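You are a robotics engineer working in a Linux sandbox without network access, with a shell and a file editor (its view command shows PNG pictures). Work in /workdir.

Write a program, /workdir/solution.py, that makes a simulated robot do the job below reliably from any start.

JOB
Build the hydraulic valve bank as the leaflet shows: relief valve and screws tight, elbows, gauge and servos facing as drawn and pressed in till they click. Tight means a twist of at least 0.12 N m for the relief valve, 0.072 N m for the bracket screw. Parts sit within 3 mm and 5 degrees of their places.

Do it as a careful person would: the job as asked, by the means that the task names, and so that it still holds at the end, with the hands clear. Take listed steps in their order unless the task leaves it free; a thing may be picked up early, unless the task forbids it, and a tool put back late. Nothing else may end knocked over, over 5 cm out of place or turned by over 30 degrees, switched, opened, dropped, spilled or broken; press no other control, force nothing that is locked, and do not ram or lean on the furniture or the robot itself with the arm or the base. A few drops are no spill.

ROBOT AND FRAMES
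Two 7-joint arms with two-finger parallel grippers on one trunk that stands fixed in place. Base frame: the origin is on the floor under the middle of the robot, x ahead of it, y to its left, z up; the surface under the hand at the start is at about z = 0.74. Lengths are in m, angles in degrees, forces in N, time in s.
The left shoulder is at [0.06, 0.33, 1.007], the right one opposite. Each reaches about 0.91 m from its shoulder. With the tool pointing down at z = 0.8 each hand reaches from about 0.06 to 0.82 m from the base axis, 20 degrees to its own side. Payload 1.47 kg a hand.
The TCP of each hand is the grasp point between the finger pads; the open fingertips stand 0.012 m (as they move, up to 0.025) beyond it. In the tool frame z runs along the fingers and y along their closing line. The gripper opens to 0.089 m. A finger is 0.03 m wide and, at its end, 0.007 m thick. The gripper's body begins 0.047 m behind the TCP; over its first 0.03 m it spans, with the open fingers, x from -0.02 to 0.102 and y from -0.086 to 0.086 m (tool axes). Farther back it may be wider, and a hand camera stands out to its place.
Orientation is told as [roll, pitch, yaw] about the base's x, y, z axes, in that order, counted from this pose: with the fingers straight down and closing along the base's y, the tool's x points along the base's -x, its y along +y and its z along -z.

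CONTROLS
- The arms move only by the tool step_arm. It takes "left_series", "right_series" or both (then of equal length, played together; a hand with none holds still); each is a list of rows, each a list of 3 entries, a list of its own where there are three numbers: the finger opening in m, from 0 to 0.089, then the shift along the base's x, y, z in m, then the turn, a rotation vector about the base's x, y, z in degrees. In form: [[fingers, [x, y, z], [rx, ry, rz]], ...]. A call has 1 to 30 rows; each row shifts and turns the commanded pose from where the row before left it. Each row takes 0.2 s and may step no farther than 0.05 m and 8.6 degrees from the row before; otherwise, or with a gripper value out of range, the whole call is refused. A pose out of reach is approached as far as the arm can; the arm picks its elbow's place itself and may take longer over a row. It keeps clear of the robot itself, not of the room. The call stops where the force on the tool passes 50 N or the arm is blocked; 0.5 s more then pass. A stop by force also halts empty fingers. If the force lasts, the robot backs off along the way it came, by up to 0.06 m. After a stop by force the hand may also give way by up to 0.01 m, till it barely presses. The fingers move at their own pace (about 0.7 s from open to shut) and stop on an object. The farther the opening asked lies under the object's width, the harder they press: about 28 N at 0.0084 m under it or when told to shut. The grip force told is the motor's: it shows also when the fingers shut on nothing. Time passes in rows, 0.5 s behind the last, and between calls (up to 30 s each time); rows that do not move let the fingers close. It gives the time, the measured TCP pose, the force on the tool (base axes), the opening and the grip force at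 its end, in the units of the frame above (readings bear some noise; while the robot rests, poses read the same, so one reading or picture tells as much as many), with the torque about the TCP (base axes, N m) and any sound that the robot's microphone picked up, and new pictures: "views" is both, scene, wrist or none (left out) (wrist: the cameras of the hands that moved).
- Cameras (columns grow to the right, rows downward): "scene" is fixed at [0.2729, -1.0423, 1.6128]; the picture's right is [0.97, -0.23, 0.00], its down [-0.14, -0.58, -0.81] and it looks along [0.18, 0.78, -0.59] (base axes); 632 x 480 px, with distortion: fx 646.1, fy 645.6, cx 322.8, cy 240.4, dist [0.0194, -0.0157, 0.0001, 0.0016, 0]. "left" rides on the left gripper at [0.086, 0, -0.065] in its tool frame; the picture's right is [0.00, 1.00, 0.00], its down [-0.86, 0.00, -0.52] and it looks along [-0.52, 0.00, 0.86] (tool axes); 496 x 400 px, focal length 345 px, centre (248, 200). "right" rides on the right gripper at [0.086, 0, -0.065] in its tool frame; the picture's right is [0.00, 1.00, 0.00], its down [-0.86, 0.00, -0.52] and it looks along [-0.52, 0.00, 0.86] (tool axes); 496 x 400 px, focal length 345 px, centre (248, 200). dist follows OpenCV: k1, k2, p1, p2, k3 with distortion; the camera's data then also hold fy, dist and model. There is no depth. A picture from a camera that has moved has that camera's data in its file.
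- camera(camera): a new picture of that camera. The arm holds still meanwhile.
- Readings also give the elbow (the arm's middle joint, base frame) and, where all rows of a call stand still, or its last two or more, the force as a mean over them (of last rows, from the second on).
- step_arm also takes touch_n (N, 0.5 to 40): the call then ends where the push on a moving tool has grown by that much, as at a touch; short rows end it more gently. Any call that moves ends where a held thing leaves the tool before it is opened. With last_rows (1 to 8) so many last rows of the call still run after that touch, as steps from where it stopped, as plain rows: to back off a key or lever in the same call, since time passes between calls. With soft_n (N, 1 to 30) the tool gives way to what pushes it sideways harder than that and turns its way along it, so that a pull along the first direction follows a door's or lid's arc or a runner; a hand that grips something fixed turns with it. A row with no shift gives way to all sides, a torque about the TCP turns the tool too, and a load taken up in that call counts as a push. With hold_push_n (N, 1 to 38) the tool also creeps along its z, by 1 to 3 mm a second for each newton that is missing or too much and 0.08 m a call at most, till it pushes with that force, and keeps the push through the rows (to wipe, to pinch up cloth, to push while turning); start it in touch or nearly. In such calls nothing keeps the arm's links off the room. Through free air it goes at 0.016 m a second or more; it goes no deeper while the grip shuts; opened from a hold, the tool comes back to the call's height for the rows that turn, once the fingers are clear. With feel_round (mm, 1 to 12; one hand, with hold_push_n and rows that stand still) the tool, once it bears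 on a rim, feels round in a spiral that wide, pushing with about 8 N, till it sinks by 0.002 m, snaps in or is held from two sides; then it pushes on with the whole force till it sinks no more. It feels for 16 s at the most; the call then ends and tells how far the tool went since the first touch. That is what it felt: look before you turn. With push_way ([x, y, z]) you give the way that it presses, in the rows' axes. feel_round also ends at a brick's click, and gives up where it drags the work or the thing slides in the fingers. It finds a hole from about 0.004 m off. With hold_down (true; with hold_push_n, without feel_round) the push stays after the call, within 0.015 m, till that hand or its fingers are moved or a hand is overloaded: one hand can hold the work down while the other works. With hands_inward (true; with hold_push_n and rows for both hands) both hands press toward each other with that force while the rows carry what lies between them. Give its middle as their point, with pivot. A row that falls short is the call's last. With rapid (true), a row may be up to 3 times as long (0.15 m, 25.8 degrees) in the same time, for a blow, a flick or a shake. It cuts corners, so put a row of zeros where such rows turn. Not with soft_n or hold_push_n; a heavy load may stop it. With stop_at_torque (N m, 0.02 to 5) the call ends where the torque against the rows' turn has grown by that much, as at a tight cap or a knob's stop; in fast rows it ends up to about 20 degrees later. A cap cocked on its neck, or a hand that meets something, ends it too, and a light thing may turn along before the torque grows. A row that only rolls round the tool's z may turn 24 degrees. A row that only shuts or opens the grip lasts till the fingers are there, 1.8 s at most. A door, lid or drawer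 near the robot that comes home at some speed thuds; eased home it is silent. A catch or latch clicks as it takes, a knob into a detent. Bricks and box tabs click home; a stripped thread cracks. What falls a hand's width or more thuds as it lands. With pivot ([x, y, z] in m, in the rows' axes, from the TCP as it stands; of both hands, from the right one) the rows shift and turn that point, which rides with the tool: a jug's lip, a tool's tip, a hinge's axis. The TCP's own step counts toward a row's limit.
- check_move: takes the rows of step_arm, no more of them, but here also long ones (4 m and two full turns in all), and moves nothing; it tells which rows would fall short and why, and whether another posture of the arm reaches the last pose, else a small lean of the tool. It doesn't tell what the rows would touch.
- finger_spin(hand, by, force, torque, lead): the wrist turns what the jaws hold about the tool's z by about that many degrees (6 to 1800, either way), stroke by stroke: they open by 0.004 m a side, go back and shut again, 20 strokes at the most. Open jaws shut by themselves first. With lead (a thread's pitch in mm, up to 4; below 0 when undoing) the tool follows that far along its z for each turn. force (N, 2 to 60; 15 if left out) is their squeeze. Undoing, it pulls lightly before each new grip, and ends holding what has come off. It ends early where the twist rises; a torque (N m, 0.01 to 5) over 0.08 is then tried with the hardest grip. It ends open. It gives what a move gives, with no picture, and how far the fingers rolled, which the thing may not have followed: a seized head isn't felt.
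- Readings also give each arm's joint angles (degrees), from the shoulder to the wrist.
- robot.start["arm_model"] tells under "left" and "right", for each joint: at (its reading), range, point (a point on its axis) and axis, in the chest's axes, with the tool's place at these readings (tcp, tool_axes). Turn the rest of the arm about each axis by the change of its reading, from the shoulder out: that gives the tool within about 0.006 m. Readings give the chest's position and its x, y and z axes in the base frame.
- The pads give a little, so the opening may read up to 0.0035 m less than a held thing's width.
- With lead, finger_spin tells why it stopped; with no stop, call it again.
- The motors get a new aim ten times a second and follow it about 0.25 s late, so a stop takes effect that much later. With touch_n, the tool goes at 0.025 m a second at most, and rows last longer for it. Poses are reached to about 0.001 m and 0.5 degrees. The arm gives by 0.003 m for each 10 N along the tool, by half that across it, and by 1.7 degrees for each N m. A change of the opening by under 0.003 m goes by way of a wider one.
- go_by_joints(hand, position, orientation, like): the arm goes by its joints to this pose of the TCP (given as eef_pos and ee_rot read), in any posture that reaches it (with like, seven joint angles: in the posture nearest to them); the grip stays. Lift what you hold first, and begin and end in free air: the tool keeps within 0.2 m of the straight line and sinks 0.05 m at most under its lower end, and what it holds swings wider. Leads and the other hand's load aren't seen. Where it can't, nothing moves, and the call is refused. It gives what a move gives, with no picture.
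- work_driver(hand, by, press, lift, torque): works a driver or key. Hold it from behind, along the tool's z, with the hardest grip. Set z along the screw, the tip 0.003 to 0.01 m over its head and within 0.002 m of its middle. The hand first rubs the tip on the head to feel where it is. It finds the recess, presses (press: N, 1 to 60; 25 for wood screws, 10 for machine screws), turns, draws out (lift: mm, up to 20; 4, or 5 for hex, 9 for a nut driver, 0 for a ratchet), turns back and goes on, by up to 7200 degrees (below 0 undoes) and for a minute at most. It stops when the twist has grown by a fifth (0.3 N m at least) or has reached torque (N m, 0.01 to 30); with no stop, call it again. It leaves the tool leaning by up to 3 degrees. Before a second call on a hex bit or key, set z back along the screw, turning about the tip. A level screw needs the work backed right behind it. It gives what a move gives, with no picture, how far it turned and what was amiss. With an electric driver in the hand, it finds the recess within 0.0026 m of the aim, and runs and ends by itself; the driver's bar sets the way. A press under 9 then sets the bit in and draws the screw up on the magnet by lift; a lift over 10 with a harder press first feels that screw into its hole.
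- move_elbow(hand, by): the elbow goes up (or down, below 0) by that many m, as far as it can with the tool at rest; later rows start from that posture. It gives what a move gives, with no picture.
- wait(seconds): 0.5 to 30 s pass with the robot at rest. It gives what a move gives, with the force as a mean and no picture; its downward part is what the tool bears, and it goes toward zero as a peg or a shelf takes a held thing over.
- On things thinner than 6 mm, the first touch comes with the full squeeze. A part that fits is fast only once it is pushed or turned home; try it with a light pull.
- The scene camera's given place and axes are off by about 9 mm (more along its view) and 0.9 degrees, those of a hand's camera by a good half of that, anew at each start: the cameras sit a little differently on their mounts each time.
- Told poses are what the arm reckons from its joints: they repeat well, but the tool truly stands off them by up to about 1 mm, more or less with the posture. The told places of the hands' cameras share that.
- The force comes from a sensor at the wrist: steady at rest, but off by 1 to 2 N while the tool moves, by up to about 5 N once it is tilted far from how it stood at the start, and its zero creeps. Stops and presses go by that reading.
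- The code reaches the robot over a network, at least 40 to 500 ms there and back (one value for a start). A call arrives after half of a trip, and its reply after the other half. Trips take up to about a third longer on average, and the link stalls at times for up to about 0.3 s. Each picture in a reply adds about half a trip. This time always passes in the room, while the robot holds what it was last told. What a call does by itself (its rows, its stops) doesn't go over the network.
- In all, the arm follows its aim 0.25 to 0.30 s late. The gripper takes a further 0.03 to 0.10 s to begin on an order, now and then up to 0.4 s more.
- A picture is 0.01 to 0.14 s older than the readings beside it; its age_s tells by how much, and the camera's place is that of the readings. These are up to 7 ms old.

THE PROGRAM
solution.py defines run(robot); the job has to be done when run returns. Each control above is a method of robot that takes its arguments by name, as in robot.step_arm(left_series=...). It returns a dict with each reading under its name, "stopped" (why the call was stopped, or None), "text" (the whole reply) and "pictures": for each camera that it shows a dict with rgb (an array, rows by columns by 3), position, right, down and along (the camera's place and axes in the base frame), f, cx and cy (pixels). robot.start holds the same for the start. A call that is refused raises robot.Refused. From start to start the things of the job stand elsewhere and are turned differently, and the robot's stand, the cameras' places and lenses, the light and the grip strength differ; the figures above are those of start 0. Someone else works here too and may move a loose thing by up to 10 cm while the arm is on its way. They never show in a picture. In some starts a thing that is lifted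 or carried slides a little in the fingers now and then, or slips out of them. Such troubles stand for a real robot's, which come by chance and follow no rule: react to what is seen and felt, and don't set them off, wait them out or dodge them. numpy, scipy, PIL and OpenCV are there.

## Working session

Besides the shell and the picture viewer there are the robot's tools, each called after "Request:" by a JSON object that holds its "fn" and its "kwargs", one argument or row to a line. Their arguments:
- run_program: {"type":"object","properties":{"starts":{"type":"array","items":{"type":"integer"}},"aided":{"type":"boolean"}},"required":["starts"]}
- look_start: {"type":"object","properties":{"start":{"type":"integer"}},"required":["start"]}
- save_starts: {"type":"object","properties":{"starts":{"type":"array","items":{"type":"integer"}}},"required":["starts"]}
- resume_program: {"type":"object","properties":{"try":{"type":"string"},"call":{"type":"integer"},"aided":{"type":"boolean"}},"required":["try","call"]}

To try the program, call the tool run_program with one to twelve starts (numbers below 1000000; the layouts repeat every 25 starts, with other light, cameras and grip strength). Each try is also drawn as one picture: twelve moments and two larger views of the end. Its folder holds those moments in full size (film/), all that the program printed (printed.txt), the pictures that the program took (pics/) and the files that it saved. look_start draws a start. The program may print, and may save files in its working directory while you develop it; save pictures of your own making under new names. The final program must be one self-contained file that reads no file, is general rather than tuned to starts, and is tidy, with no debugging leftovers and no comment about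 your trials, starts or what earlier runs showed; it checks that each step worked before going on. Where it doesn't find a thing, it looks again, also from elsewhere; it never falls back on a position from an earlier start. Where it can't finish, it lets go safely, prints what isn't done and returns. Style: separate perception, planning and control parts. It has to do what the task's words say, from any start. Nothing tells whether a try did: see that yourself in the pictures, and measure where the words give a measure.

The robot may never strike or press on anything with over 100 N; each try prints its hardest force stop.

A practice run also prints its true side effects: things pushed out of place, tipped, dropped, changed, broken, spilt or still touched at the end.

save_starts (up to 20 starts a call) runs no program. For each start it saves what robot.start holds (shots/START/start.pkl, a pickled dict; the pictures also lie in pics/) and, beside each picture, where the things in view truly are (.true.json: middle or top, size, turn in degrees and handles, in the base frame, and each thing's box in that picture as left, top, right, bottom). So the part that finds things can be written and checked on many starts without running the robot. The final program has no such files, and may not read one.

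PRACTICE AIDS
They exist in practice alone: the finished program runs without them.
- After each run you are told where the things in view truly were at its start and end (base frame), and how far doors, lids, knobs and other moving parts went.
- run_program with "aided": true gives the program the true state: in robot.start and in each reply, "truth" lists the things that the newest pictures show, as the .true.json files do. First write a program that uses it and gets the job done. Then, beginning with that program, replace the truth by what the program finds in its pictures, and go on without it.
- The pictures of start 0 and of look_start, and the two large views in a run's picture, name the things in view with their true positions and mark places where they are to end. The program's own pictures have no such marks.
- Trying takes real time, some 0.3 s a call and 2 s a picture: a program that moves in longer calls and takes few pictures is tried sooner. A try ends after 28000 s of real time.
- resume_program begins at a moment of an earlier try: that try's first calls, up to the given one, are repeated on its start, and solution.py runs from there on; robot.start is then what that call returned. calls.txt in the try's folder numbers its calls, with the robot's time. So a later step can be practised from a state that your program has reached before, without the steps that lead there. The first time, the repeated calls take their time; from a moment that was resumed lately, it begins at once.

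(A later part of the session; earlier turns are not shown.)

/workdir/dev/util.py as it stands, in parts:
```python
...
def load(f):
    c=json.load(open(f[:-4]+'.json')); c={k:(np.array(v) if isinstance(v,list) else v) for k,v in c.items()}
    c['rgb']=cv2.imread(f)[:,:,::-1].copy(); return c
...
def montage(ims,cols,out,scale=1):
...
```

View /workdir/tmp/a.png

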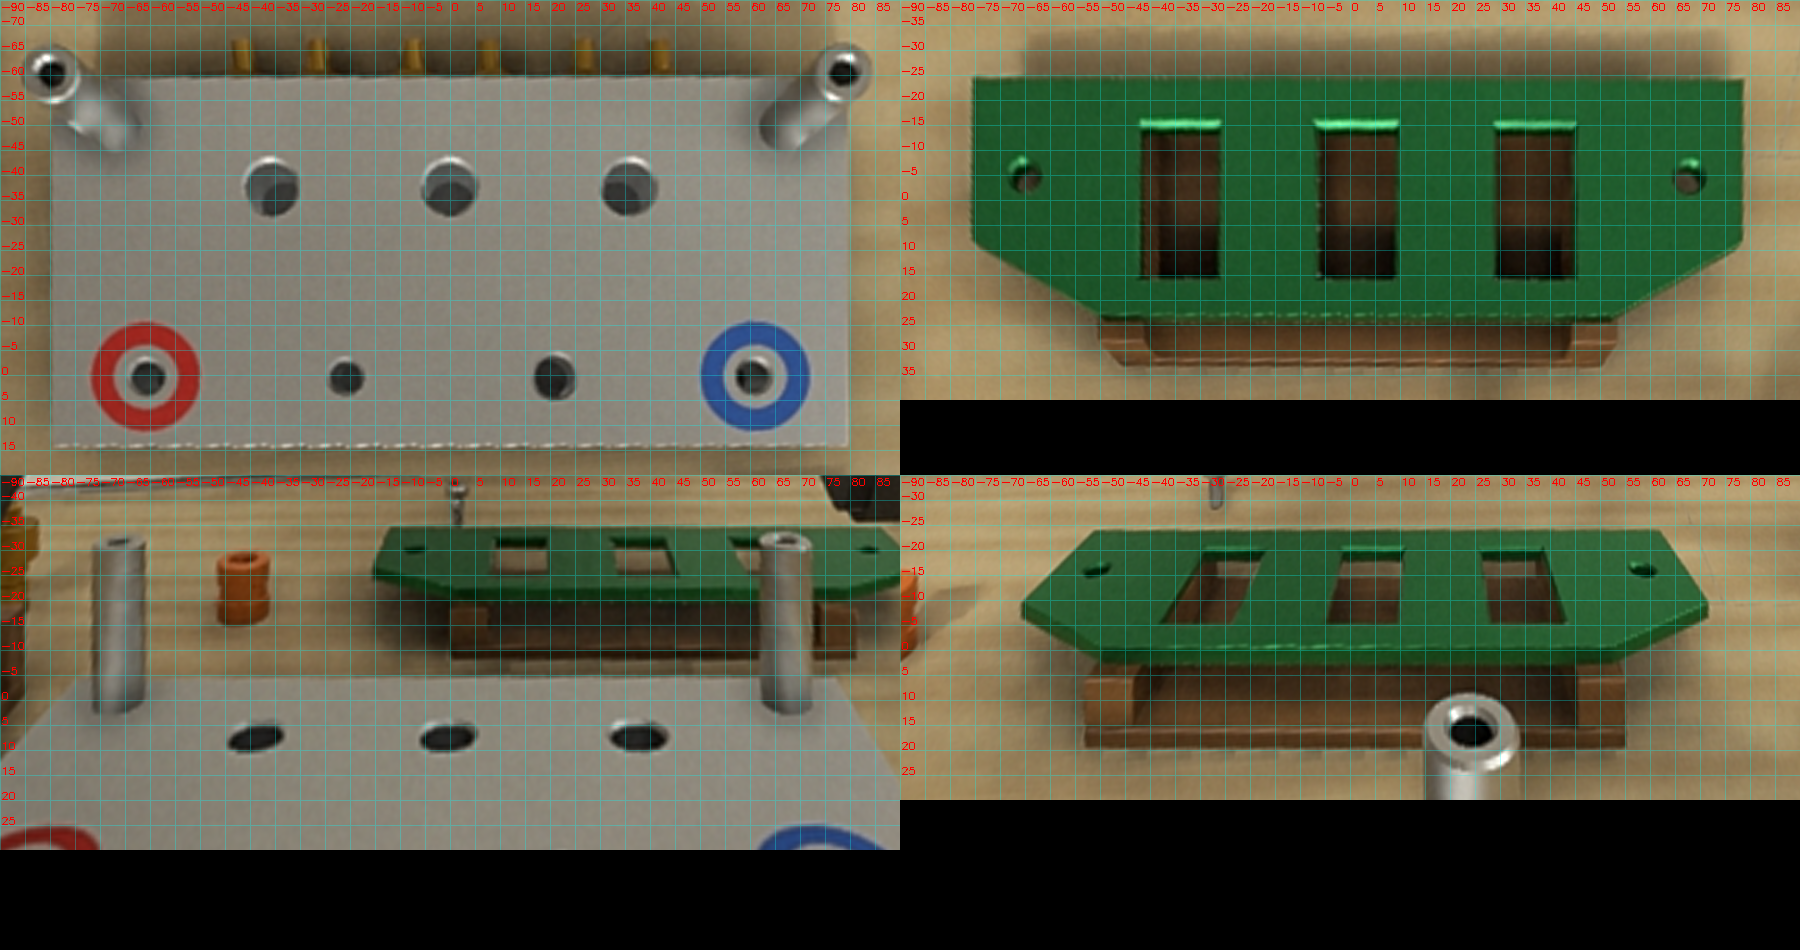

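```bash
cd /workdir
cat > tmp/t.py <<'E'
import sys; sys.path.insert(0,'dev')
from util import *
import pickle
ims=[]
for s in range(28):
    d=pickle.load(open(f'shots/{s}/start.pkl','rb'))
    for h in ('left','right'):
        im=np.array(d['pictures'][h]['rgb']); f=im.reshape(-1,3).astype(float)+1
        a=np.log(f[:,0]/f[:,1]); b=np.log(f[:,1]/f[:,2])
        m=(a>-0.05)&(a<0.35)&(b>0.2)&(b<0.65)&(f.mean(1)>60)
        t=np.median(f[m],0)
        ims.append((t,im,s,h,(im.max(2)>=253).mean(),cv2.Laplacian(im[...,1],cv2.CV_32F).std()))
T=np.array([i[0] for i in ims]); print(T.min(0),T.max(0)); A=np.log(T[:,0]/T[:,1]);B=np.log(T[:,1]/T[:,2]); print(np.sort(A).round(2),np.sort(B).round(2))
print(np.sort([i[4] for i in ims]).round(2)); lap=np.array([i[5] for i in ims])
sel=[T.sum(1).argmin(),T.sum(1).argmax(),A.argmax(),A.argmin(),B.argmax(),B.argmin(),lap.argmin(),np.argmax([i[4] for i in ims])]
print([ims[k][2:4] for k in sel])
montage([ims[k][1] for k in sel],4,'tmp/a.png')
E
python3 tmp/t.py
```

```text
[120. 100.  75.] [201. 175. 137.]
[0.08 0.1  0.11 0.11 0.11 0.11 0.11 0.12 0.12 0.12 0.12 0.12 0.12 0.13
 0.13 0.13 0.13 0.13 0.13 0.13 0.13 0.13 0.14 0.14 0.14 0.14 0.14 0.14
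 0.14 0.15 0.15 0.15 0.15 0.15 0.15 0.16 0.16 0.16 0.17 0.17 0.17 0.17
 0.18 0.18 0.18 0.18 0.18 0.19 0.19 0.19 0.2  0.2  0.21 0.21 0.25 0.3 ] [0.24 0.25 0.25 0.25 0.26 0.26 0.26 0.27 0.27 0.27 0.27 0.27 0.27 0.27
 0.27 0.28 0.28 0.28 0.28 0.28 0.28 0.28 0.29 0.29 0.29 0.29 0.29 0.29
 0.29 0.29 0.29 0.29 0.29 0.29 0.3  0.3  0.3  0.3  0.3  0.3  0.31 0.31
 0.31 0.32 0.32 0.32 0.32 0.32 0.32 0.33 0.34 0.34 0.34 0.34 0.34 0.36]
[0. 0. 0. 0. 0. 0. 0. 0. 0. 0. 0. 0. 0. 0. 0. 0. 0. 0. 0. 0. 0. 0. 0. 0.
 0. 0. 0. 0. 0. 0. 0. 0. 0. 0. 0. 0. 0. 0. 0. 0. 0. 0. 0. 0. 0. 0. 0. 0.
 0. 0. 0. 0. 0. 0. 0. 0.]
[(18, 'left'), (15, 'right'), (12, 'left'), (3, 'right'), (12, 'left'), (15, 'right'), (18, 'right'), (0, 'right')]
```

View /workdir/tmp/a.png

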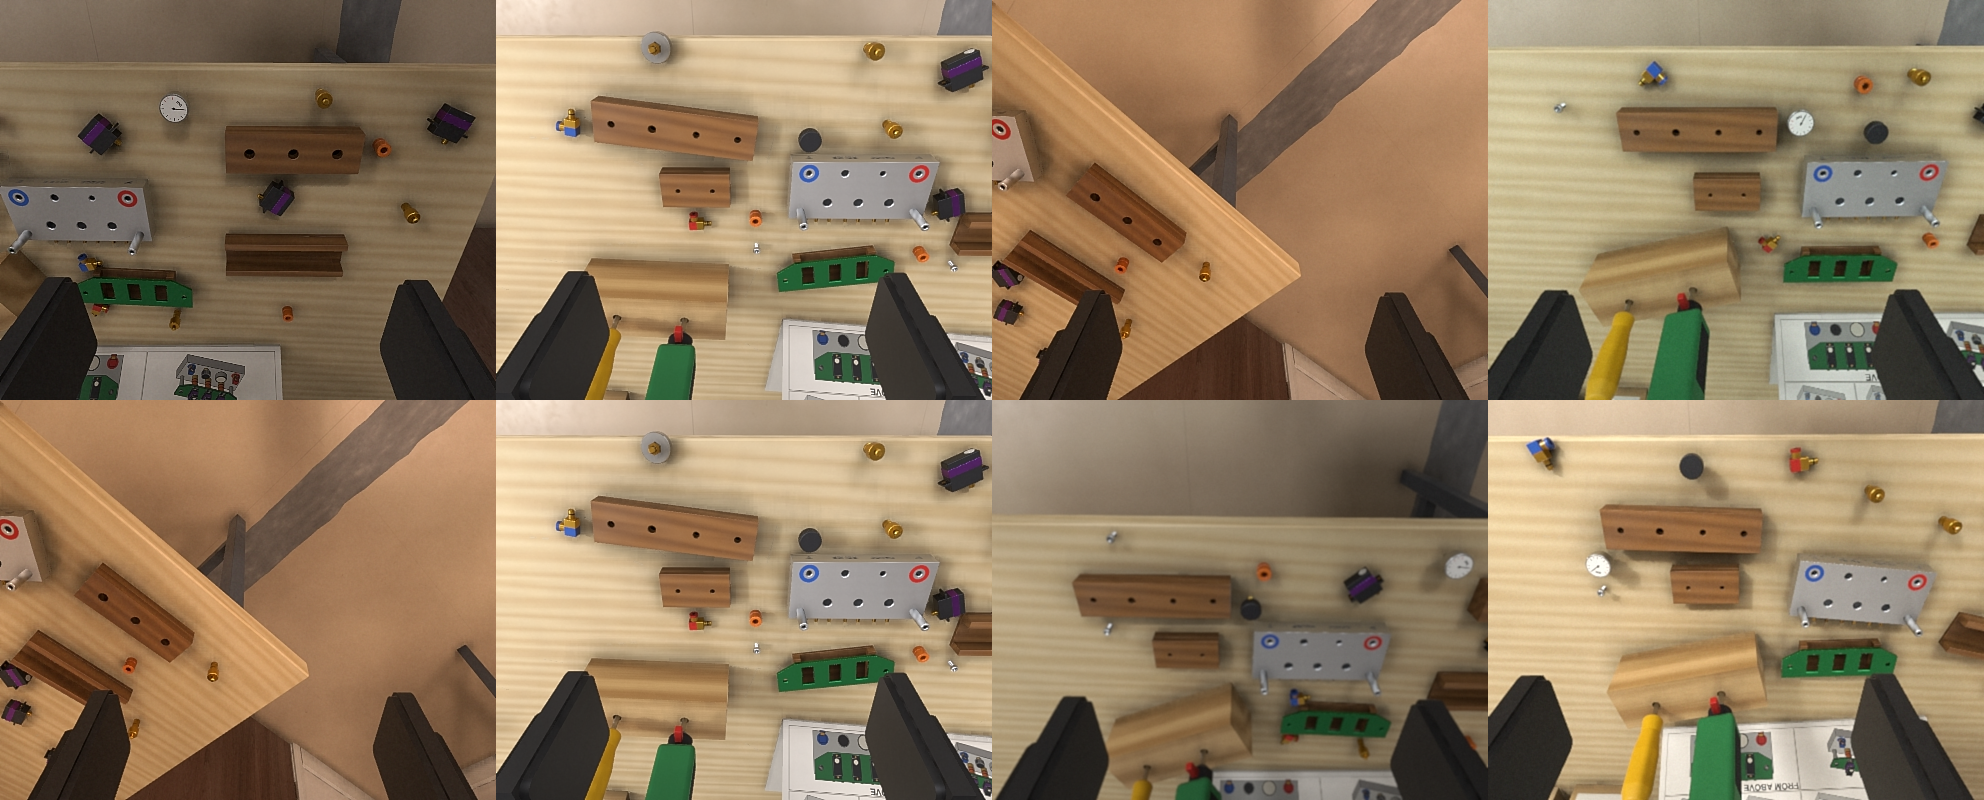

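```bash
cd /workdir && ls && cat dev/base.py && cat dev/util.py && cat dev/fcal.py
```

```text
dev
pics
runs
shots
solution.py
start0
tmp
import numpy as np, cv2, math, pickle, time
from scipy.spatial.transform import Rotation as Rot
np.set_printoptions(precision=4, suppress=True, linewidth=150)
R0 = np.diag([-1., 1., -1.])
def ori(rpy): return Rot.from_euler('xyz', rpy, degrees=True).as_matrix() @ R0
def rpy(R): return Rot.from_matrix(R @ R0).as_euler('xyz', degrees=True)
def rz(a): return Rot.from_euler('z', a, degrees=True).as_matrix()
def ry(a): return Rot.from_euler('y', a, degrees=True).as_matrix()
def rx(a): return Rot.from_euler('x', a, degrees=True).as_matrix()
def wrap(a): return (a+180)%360-180
CAM = np.array([0.086,0,-0.065]); ALONG=np.array([-0.517,0,0.856])
class Arm:
    def __init__(s, robot, name):
        s.robot, s.name = robot, name
        s.take(robot.start); s.grip = s.gap
    def take(s, r):
        n = s.name
        s.r = r
        s.p = np.array(r[n+'_eef_pos']); s.R = ori(r[n+'_ee_rot']); s.gap = r[n+'_finger_gap']; s.f = np.array(r[n+'_force'])
        s.q = np.array(r[n+'_joint angles']); s.t=np.array(r[n+'_wrist_torque'])
        return r
    def show(s, tag=''):
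        extra=[l for l in s.r['text'].split('\n') if not l.startswith(('left','right','chest','time_s','truth'))]
        print(f"{tag}: t{s.r['time_s']} p{s.p} r{s.r[s.name+'_ee_rot']} f{s.f} tq{s.t} gap{s.gap} g{s.r[s.name+'_gripper_force']}", ' | '.join(extra))
    def step(s, rows, **kw):
        return s.take(s.robot.step_arm(**{s.name+'_series': rows}, **kw))
    def by(s, d=(0,0,0), rv=(0,0,0), grip=None, lin=0.04, ang=8, n=None, **kw):
        if grip is not None: s.grip = grip
        d=np.array(d,float); rv=np.array(rv,float)
        n = n or max(1, int(np.ceil(max(np.linalg.norm(d)/lin, np.linalg.norm(rv)/ang))))
        row = [min(s.grip,0.089), (d/n).tolist(), (rv/n).tolist()]
        while n > 0:
            r = s.step([row]*min(n,30), **kw); n -= 30
            if r['stopped']: break
        return r
    def go(s, p, R=None, **kw):
        d = np.array(p) - s.p
        rv = np.zeros(3) if R is None else Rot.from_matrix(R @ s.R.T).as_rotvec(degrees=True)
        r = s.by(d, rv, **kw)
        if r['stopped'] or np.linalg.norm(s.p-p)>0.004: s.show('SHORT of %s'%np.array(p))
        return r
    def jgo(s, p, R, like=None):
        kw={} if like is None else {'like':[float(x) for x in like]}
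        try:
            return s.take(s.robot.go_by_joints(hand=s.name, position=[float(x) for x in p], orientation=rpy(R).tolist(), **kw))
        except s.robot.Refused as e:
            print('REFUSED', e); return None
    def fingers(s, g): return s.by(grip=g)
    def pic(s): return s.robot.camera(camera=s.name)['pictures'][s.name]
    def aim(s, target, yaw, pitch, dist):
        R = ori([0,pitch,yaw])
        return np.array(target) - R@ALONG*dist - R@CAM, R
def truth(robot, name):
    return [t for t in robot.start['truth'] if t['name']==name]
import json, cv2, numpy as np, glob
def load(f):
    c=json.load(open(f[:-4]+'.json')); c={k:(np.array(v) if isinstance(v,list) else v) for k,v in c.items()}
    c['rgb']=cv2.imread(f)[:,:,::-1].copy(); return c
def ray(c,u,v):
    d=c['along']+c['right']*(u-c['cx'])/c['f']+c['down']*(v-c['cy'])/c['f']; return d/np.linalg.norm(d)
def onz(c,u,v,z):
    d=ray(c,u,v); return c['position']+d*(z-c['position'][2])/d[2]
def proj(c,p):
    q=np.asarray(p)-c['position']; z=q@c['along']
    return np.stack([c['cx']+c['f']*(q@c['right'])/z, c['cy']+c['f']*(q@c['down'])/z],-1)
def tri(obs):
    A=np.zeros((3,3));b=np.zeros(3)
    for c,u,v in obs:
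        d=ray(c,u,v);M=np.eye(3)-np.outer(d,d);A+=M;b+=M@c['position']
    return np.linalg.solve(A,b)
def montage(ims,cols,out,scale=1):
    ims=[cv2.resize(np.ascontiguousarray(i),None,fx=scale,fy=scale,interpolation=cv2.INTER_CUBIC) if scale!=1 else i for i in ims]
    h=max(i.shape[0] for i in ims); w=max(i.shape[1] for i in ims)
    rows=(len(ims)+cols-1)//cols
    M=np.zeros((rows*h,cols*w,3),np.uint8)
    for k,i in enumerate(ims):
        if i.ndim==2: i=np.dstack([i]*3)
        M[k//cols*h:k//cols*h+i.shape[0],k%cols*w:k%cols*w+i.shape[1]]=i
    cv2.imwrite(out,M[:,:,::-1])
def rectify(c,o,ex,ey,xr,yr,s,grid=10,lab=True):
    """picture of the plane o + x ex + y ey (mm), s px per mm; y runs down"""
    xs=np.arange(xr[0],xr[1],1/s); ys=np.arange(yr[0],yr[1],1/s)
    X,Y=np.meshgrid(xs,ys)
    P=np.asarray(o)+(X[...,None]*np.asarray(ex)+Y[...,None]*np.asarray(ey))/1000
    uv=proj(c,P).astype(np.float32)-0.5
    im=cv2.remap(c['rgb'],uv[...,0],uv[...,1],cv2.INTER_CUBIC)
    if grid:
        ov=im.copy()
        for x in range(int(np.ceil(xr[0]/grid)*grid),int(xr[1]),grid):
            u=int(round((x-xr[0])*s)); cv2.line(ov,(u,0),(u,im.shape[0]),(0,255,255),1)
            if lab: cv2.putText(im,str(x),(u+1,10),0,0.35,(255,0,0),1);cv2.putText(ov,str(x),(u+1,10),0,0.35,(255,0,0),1)
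        for y in range(int(np.ceil(yr[0]/grid)*grid),int(yr[1]),grid):
            v=int(round((y-yr[0])*s)); cv2.line(ov,(0,v),(im.shape[1],v),(0,255,255),1)
            if lab: cv2.putText(im,str(y),(1,v-1),0,0.35,(255,0,0),1);cv2.putText(ov,str(y),(1,v-1),0,0.35,(255,0,0),1)
        im=cv2.addWeighted(im,0.7,ov,0.3,0)
    return im
import sys,pickle; sys.path.insert(0,'dev')
import numpy as np, cv2
from scipy.spatial.transform import Rotation as Rot
from scipy.optimize import least_squares
from scipy.ndimage import map_coordinates
np.set_printoptions(precision=3,suppress=True,linewidth=170)
CAMP=np.array([0.086,0,-0.065]); 
a=np.radians(31.13); CAMR=np.array([[0,-np.cos(a),-np.sin(a)],[1,0,0],[0,-np.sin(a),np.cos(a)]])
def tip(g): return -0.0299+np.sqrt(0.055**2-(g/2-0.009)**2)
M0=np.array([15,1.0,16,7,0,13,12.,8])
def edges(g,m=M0):
    px,pz,fx,fy,fz,ry,rz_,rx_=m
    segs=[((-px,0,-26),(-px,0,-5),10),((-11,0,-pz),(11,0,-pz),10),((fx,3,-fz),(fx,6,-fz),5),((fx,fy,-2),(fx,fy,-10),6),((rx_,ry,-rz_-3),(rx_,ry,-rz_-14),6)]
    P=[];T=[];K=[]
    for s in (-1,1):
        for k,(a,b,n) in enumerate(segs):
            a=np.array(a,float);b=np.array(b,float)
            p=(a+np.linspace(0,1,n)[:,None]*(b-a))/1000+[0,g/2,tip(g)]
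            P.append(p*[1,s,1]); T.append(np.tile((b-a)*[1,s,1]*s/np.linalg.norm(b-a),(n,1))); K+=[k]*n
    return np.vstack(P),np.vstack(T),np.array(K)
def pr(P,x,f=345.2):
    q=(P-CAMP-x[:3])@(CAMR@Rot.from_rotvec(x[3:6]).as_matrix())
    return q[...,:2]/q[...,2:]*f+[247.5,199.5]
def normals(P,T,x):
    u=pr(P,x); d=pr(P+1e-4*T,x)-u; d/=np.linalg.norm(d,axis=1)[:,None]
    return u,np.stack([d[:,1],-d[:,0]],1)
def samp(im,u): return map_coordinates(im,[u[...,1],u[...,0]],order=1,mode='nearest')
def measure(grey,g,x,R,m=M0):
    P,T,K=edges(g,m); u,n=normals(P,T,x)
    s=np.arange(-R,R+.01,.25)
    U=u[:,None]+s[None,:,None]*n[:,None]
    d=samp(grey,U+n[:,None]*.75)-samp(grey,U-n[:,None]*.75)
    d=d*(samp(grey,U-n[:,None]*2.5)<0.6*samp(grey,U+n[:,None]*2.5))
    w=np.clip(d-0.6*d.max(1,keepdims=True),0,None)+1e-9
    return u+n*((w*s).sum(1)/w.sum(1))[:,None],n,d.max(1)>6
def coarse(views):
    best=None
    r=np.arange(-14,14.1,1)/1000
    G=np.stack(np.meshgrid(r,r,r),-1).reshape(-1,3)
    sc=0
    for grey,g in views:
        lg=np.log(cv2.GaussianBlur(grey,(0,0),1.5)+10)
        P,T,K=edges(g); _,n=normals(P,T,np.zeros(6))
        u=pr(P[None]-G[:,None],np.zeros(6))
        sc=sc+np.clip(samp(lg,u+3*n)-samp(lg,u-3*n),-.5,.5).sum(1)
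    return np.r_[G[sc.argmax()],0,0,0]
def calib(views,m=M0):
    x=coarse(views)
    for R in (5,3,2.5):
        obs=[measure(gr,g,x,R,m) for gr,g in views]
        def res(x):
            return np.concatenate([((pr(edges(g,m)[0],x)-u)*n).sum(1)*ok for (gr,g),(u,n,ok) in zip(views,obs)]+[x[3:]/0.005*0.6])
        s=least_squares(res,x,x_scale=0.001,loss='soft_l1',f_scale=0.4); x=s.x
    return x,s.fun,obs
def grey(rgb): return np.asarray(rgb,np.float32).mean(2)
if __name__=='__main__':
    L=pickle.load(open('runs/007_start7/log.pkl','rb'))
    sets=[[(grey(L[i]['pic']['rgb']),L[i]['gap']) for i in I] for I in ([0,1,2,3],[33,34,35,36])]
    import glob,json
    for r,gaps in (('006_start1',[.0883,.0595,.0397,.0195]),):
        fs=sorted(glob.glob(f'runs/{r}/pics/*right.png'))[1:5]
        sets.append([(grey(cv2.imread(f)),g) for f,g in zip(fs,gaps)])
    for s in range(28):
        d=pickle.load(open(f'shots/{s}/start.pkl','rb'))
        for h in ('left','right'): sets.append([(grey(d['pictures'][h]['rgb']),d[h+'_finger_gap'])])
    m=M0.copy()
    for it in range(3):
        out=[calib(v,m) for v in sets]
        def res(z):
            r=[]
            for j,(v,(x,_,obs)) in enumerate(zip(sets,out)):
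                xx=z[8+6*j:14+6*j]; mm=z[:8]
                r+=[((pr(edges(g,mm)[0],xx)-u)*n).sum(1)*ok for (gr,g),(u,n,ok) in zip(v,obs)]+[xx[3:]/0.005*0.6,xx[:3]/0.003*.6]
            return np.concatenate(r+[(z[:8]-M0)*[10,1,1,1,10,1,1,1]])
        s=least_squares(res,np.r_[m,np.concatenate([o[0] for o in out])],x_scale='jac',loss='soft_l1',f_scale=0.4,max_nfev=6); m=s.x[:8]; print(m)
    out=[calib(v,m) for v in sets]
    X=np.array([o[0] for o in out]); print(X[:3]*1000); print(X[3:].mean(0)*1000,X[3:].std(0)*1000)
    print(np.array([np.sqrt(np.mean(o[1]**2)) for o in out]))
    K=edges(.089)[2]
    for o in out[:3]:
        for v in o[1][:-3].reshape(4,-1): print([round(float(np.median(v[K==k])),2) for k in range(5)])
    pickle.dump((m,X),open('tmp/fcal.pkl','wb'))
```

```bash
cd /workdir && ls runs runs/* | head -80 && ls start0/pics && ls tmp | head -100
```

```text
runs:
002_start1
004_start0
005_start1
006_start1
006_start3
006_start7
007_start7

runs/002_start1:
pics

runs/004_start0:
calls.txt
film
film.png
pics
printed.txt
solution.py

runs/005_start1:
calls.txt
film
film.png
pics
printed.txt
solution.py

runs/006_start1:
calls.txt
film
film.png
pics
printed.txt
solution.py

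runs/006_start3:
calls.txt
film
film.png
pics
printed.txt
solution.py

runs/006_start7:
calls.txt
film
film.png
pics
printed.txt
solution.py

runs/007_start7:
calls.txt
film
film.png
log.pkl
pics
printed.txt
solution.py
000_left.json
000_left.png
000_right.json
000_right.png
000_scene.json
000_scene.png
a.png
fcal.pkl
m0.png
m1.png
m2.png
m3.png
m4.png
s0.png
s1.png
t.py
```

View /workdir/start0/pics/000_scene.png

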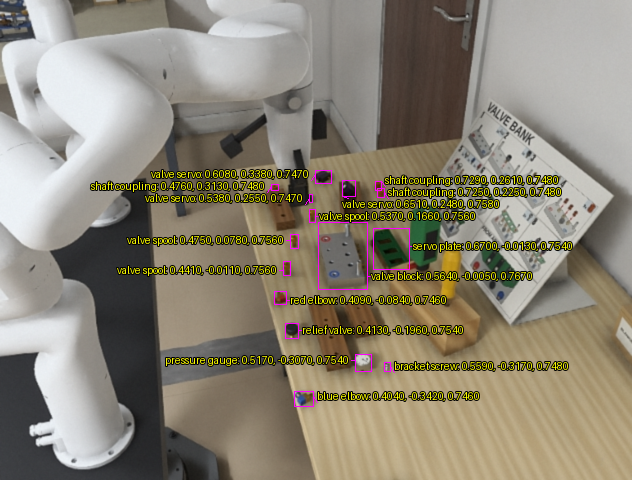

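```bash
cd /workdir && python -c "
import json
for s in (1,):
  for c in ('scene',):
    d=json.load(open(f'shots/{s}/pics/000_{c}.true.json'))
    for t in d['things']: print(t)
"; cat runs/007_start7/solution.py | sed -n 50,140p
```

```text
{'name': 'valve block', 'centre': [0.601, -0.065, 0.767], 'size': [0.16, 0.085, 0.054], 'yaw': -89.0, 'tilt': 0, 'foot_top_z': [0.74, 0.794], 'box': [306, 198, 380, 249]}
{'name': 'valve spool', 'centre': [0.613, 0.074, 0.756], 'size': [0.015, 0.015, 0.033], 'yaw': -48.0, 'tilt': 0, 'foot_top_z': [0.74, 0.773], 'box': [286, 193, 293, 201]}
{'name': 'shaft coupling', 'centre': [0.737, 0.139, 0.748], 'size': [0.015, 0.015, 0.017], 'yaw': -124.0, 'tilt': 0, 'foot_top_z': [0.74, 0.757], 'box': [279, 139, 285, 147]}
{'name': 'valve spool', 'centre': [0.588, 0.269, 0.756], 'size': [0.015, 0.015, 0.033], 'yaw': 43.0, 'tilt': 0, 'foot_top_z': [0.74, 0.773], 'box': [205, 178, 214, 185]}
{'name': 'shaft coupling', 'centre': [0.718, 0.098, 0.748], 'size': [0.015, 0.015, 0.017], 'yaw': -119.0, 'tilt': 0, 'foot_top_z': [0.74, 0.757], 'box': [292, 152, 298, 160]}
{'name': 'valve spool', 'centre': [0.654, 0.289, 0.756], 'size': [0.015, 0.015, 0.033], 'yaw': 118.0, 'tilt': 0, 'foot_top_z': [0.74, 0.773], 'box': [208, 150, 216, 158]}
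{'name': 'shaft coupling', 'centre': [0.799, 0.044, 0.748], 'size': [0.015, 0.015, 0.017], 'yaw': 81.0, 'tilt': 0, 'foot_top_z': [0.74, 0.757], 'box': [324, 129, 330, 137]}
{'name': 'servo plate', 'centre': [0.715, -0.041, 0.754], 'size': [0.156, 0.048, 0.008], 'yaw': -66.0, 'tilt': 0, 'foot_top_z': [0.75, 0.758], 'box': [315, 161, 382, 185]}
{'name': 'valve servo', 'centre': [0.501, -0.063, 0.747], 'size': [0.015, 0.042, 0.036], 'yaw': -166.0, 'tilt': 90, 'foot_top_z': [0.74, 0.755], 'box': [320, 252, 338, 268]}
{'name': 'valve servo', 'centre': [0.492, 0.04, 0.747], 'size': [0.015, 0.042, 0.036], 'yaw': -50.0, 'tilt': 90, 'foot_top_z': [0.74, 0.755], 'box': [277, 241, 293, 259]}
{'name': 'valve servo', 'centre': [0.625, 0.322, 0.747], 'size': [0.015, 0.042, 0.036], 'yaw': -86.0, 'tilt': 90, 'foot_top_z': [0.74, 0.755], 'box': [187, 153, 205, 171]}
{'name': 'red elbow', 'centre': [0.623, -0.395, 0.746], 'size': [0.012, 0.021, 0.028], 'yaw': 10.0, 'tilt': 90, 'foot_top_z': [0.74, 0.752], 'box': [473, 253, 487, 262]}
{'name': 'blue elbow', 'centre': [0.471, -0.15, 0.746], 'size': [0.012, 0.021, 0.028], 'yaw': 80.0, 'tilt': 90, 'foot_top_z': [0.74, 0.752], 'box': [355, 277, 367, 290]}
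{'name': 'pressure gauge', 'centre': [0.509, -0.334, 0.754], 'size': [0.028, 0.028, 0.028], 'yaw': 115.0, 'tilt': 0, 'foot_top_z': [0.74, 0.768], 'box': [436, 289, 450, 301]}
{'name': 'relief valve', 'centre': [0.649, -0.28, 0.754], 'size': [0.023, 0.023, 0.028], 'yaw': -83.0, 'tilt': 0, 'foot_top_z': [0.74, 0.768], 'box': [432, 225, 443, 236]}
{'name': 'bracket screw', 'centre': [0.513, -0.433, 0.748], 'size': [0.009, 0.009, 0.016], 'yaw': -116.0, 'tilt': 0, 'foot_top_z': [0.74, 0.756]}
    def aim(s, target, yaw, pitch, dist):
        R = ori([0,pitch,yaw])
        return np.array(target) - R@ALONG*dist - R@CAM, R
def truth(robot, name):
    return [t for t in robot.start['truth'] if t['name']==name]
def run(robot):
    L, R = Arm(robot,'left'), Arm(robot,'right')
    log=[]
    def pic(a,tag):
        c=a.pic(); log.append(dict(tag=tag,hand=a.name,p=a.p,R=a.R,gap=a.gap,q=a.q,pic=c))
    def look(a,tag,tg,views):
        for yaw,pitch,dist in views:
            p,Rm=a.aim(tg,yaw,pitch,dist)
            a.go([p[0],p[1],max(p[2],0.83)],Rm); a.go(p,Rm); pic(a,tag); a.go([p[0],p[1],0.85])
    R.go([0.42,-0.3,1.05])
    L.go([0.50,0.27,0.9])
    for g in (0.089,0.06,0.03,0.015): L.fingers(g); pic(L,'fing')
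    L.fingers(0.089)
    V=[(0,20,0.135),(0,-35,0.125),(0,-45,0.115)]
    look(L,'servo',[0.55,0.355,0.747],V+[(-60,-40,0.12),(-90,0,0.14)])
    look(L,'coupling',[0.477,0.338,0.748],V)
    look(L,'spool',[0.403,0.204,0.756],V)
    L.go([0.50,0.1,0.9],ori([0,0,0]))
    for yaw,pitch,dist in [(0,0,0.2),(0,-30,0.2),(-45,0,0.2),(-90,0,0.22),(-135,0,0.22),(-180,0,0.22),(-180,-20,0.2),(-90,-25,0.22),(0,20,0.2)]:
        p,Rm=L.aim([0.565,0.037,0.762],yaw,pitch,dist); L.go(p,Rm); pic(L,'block')
    L.go([0.55,0.1,0.9],ori([0,0,0]))
    look(L,'plate',[0.673,-0.02,0.758],[(0,0,0.18),(0,-30,0.18),(-40,-10,0.18)])
    look(L,'screw',[0.754,0.033,0.748],[(0,-35,0.12)])
    L.go([0.45,0.1,0.9],ori([0,0,0]))
    look(L,'elbow',[0.419,-0.038,0.746],V+[(-60,-40,0.12),(-90,0,0.13)])
    L.go([0.45,0.3,1.0],ori([0,0,0]))
    R.go([0.42,-0.3,0.9])
    for g in (0.089,0.06,0.03,0.015): R.fingers(g); pic(R,'fing')
    R.fingers(0.089)
    look(R,'relief',[0.419,-0.304,0.754],V)
    look(R,'screw',[0.474,-0.333,0.748],V)
    look(R,'gauge',[0.6,-0.111,0.754],[(0,0,0.14),(0,-40,0.125)])
    R.go([0.5,-0.1,0.9],ori([0,0,0]))
    for yaw,pitch,dist in [(0,0,0.2),(0,-30,0.2),(-45,0,0.2),(-90,0,0.22),(-135,0,0.22)]:
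        p,Rm=R.aim([0.565,0.037,0.762],yaw,pitch,dist); R.go(p,Rm); pic(R,'block')
    pickle.dump(log,open('log.pkl','wb'))
```

```bash
cd /workdir && cat > dev/tr.py <<'E'
import json,sys
def things(s):
    out=[]
    for c in ('scene','left','right'):
        for t in json.load(open(f'/workdir/shots/{s}/pics/000_{c}.true.json'))['things']:
            if not any(o['name']==t['name'] and o['centre']==t['centre'] for o in out): out.append(t)
    return out
if __name__=='__main__':
    for s in sys.argv[1:]:
        for t in sorted(things(s),key=lambda t:t['name']): print(t['name'],t['centre'],t['yaw'],t['tilt'])
E
python dev/tr.py 7; python -c "
import pickle
d=pickle.load(open('shots/7/start.pkl','rb'));print(d['text']); print(d['arm_model']['right'])"
```

```text
blue elbow [0.419, -0.038, 0.746] 22.0 90
bracket screw [0.754, 0.033, 0.748] 10.0 0
pressure gauge [0.6, -0.111, 0.754] 98.0 0
red elbow [0.493, -0.089, 0.746] -98.0 90
relief valve [0.419, -0.304, 0.754] -90.0 0
servo plate [0.673, -0.02, 0.754] -95.0 0
shaft coupling [0.477, 0.338, 0.748] -123.0 0
shaft coupling [0.464, 0.071, 0.748] 30.0 0
shaft coupling [0.683, 0.096, 0.748] -103.0 0
valve block [0.565, 0.037, 0.767] -95.0 0
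valve servo [0.55, 0.355, 0.747] -163.0 90
valve servo [0.475, -0.026, 0.747] 174.0 90
valve servo [0.734, 0.329, 0.747] 15.0 90
valve spool [0.403, 0.204, 0.756] 148.0 0
valve spool [0.689, 0.164, 0.756] 96.0 0
valve spool [0.436, -0.098, 0.756] 9.0 0
time_s: 0.0
left_eef_pos: [0.4625, 0.2423, 0.9836]
left_ee_rot: [0.0, -0.1, 0.0]
left_force: [0.0, 0.0, 0.0]
left_wrist_torque: [0.0, 0.0, 0.0]
left_finger_gap: 0.0888
left_gripper_force: 0.0
left_joint angles: [80.7, -25.7, -60.0, 125.5, -23.7, 69.7, -148.0]
left_elbow: [0.0879, 0.4392, 1.282]
right_eef_pos: [0.4475, -0.1152, 1.0482]
right_ee_rot: [0.0, -0.1, 0.2]
right_force: [0.0, 0.0, 0.0]
right_wrist_torque: [0.0, 0.0, 0.0]
right_finger_gap: 0.0888
right_gripper_force: 0.1
right_joint angles: [36.0, -7.2, -6.5, 111.4, -0.9, 75.7, -150.4]
right_elbow: [0.0761, -0.3259, 1.3039]
chest position: [0.0, 0.0001, 1.007]
chest axes: [[1.0, 0.0, 0.0], [0.0, 1.0, 0.0], [0.0, 0.0, 1.0]]
{'at': [36.0, -7.15, -6.54, 111.36, -0.92, 75.71, -150.45], 'range': [[-175.0, 175.0], [-116.0, 118.0], [-175.0, 175.0], [-3.0, 181.0], [-175.0, 175.0], [-95.0, 178.0], [-175.0, 175.0]], 'point': [[0.06, -0.33, 0.0], [0.06, -0.33, 0.0], [0.0305, -0.3514, 0.2907], [0.0759, -0.3259, 0.2972], [0.3813, -0.1528, 0.288], [0.3813, -0.1528, 0.288], [0.4474, -0.1152, 0.191]], 'axis': [[0.0, 0.0, 1.0], [-0.5878, 0.809, 0.0], [-0.1007, -0.0732, 0.9922], [-0.4926, 0.8701, 0.0142], [0.8417, 0.4805, -0.2462], [-0.4961, 0.8683, -0.0013], [0.0012, -0.0008, -1.0]], 'slides': [False, False, False, False, False, False, False], 'tcp': [0.4476, -0.1153, 0.0412], 'tool_axes': [[-1.0, -0.0033, -0.0012], [-0.0033, 1.0, -0.0008], [0.0012, -0.0008, -1.0]]}
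```

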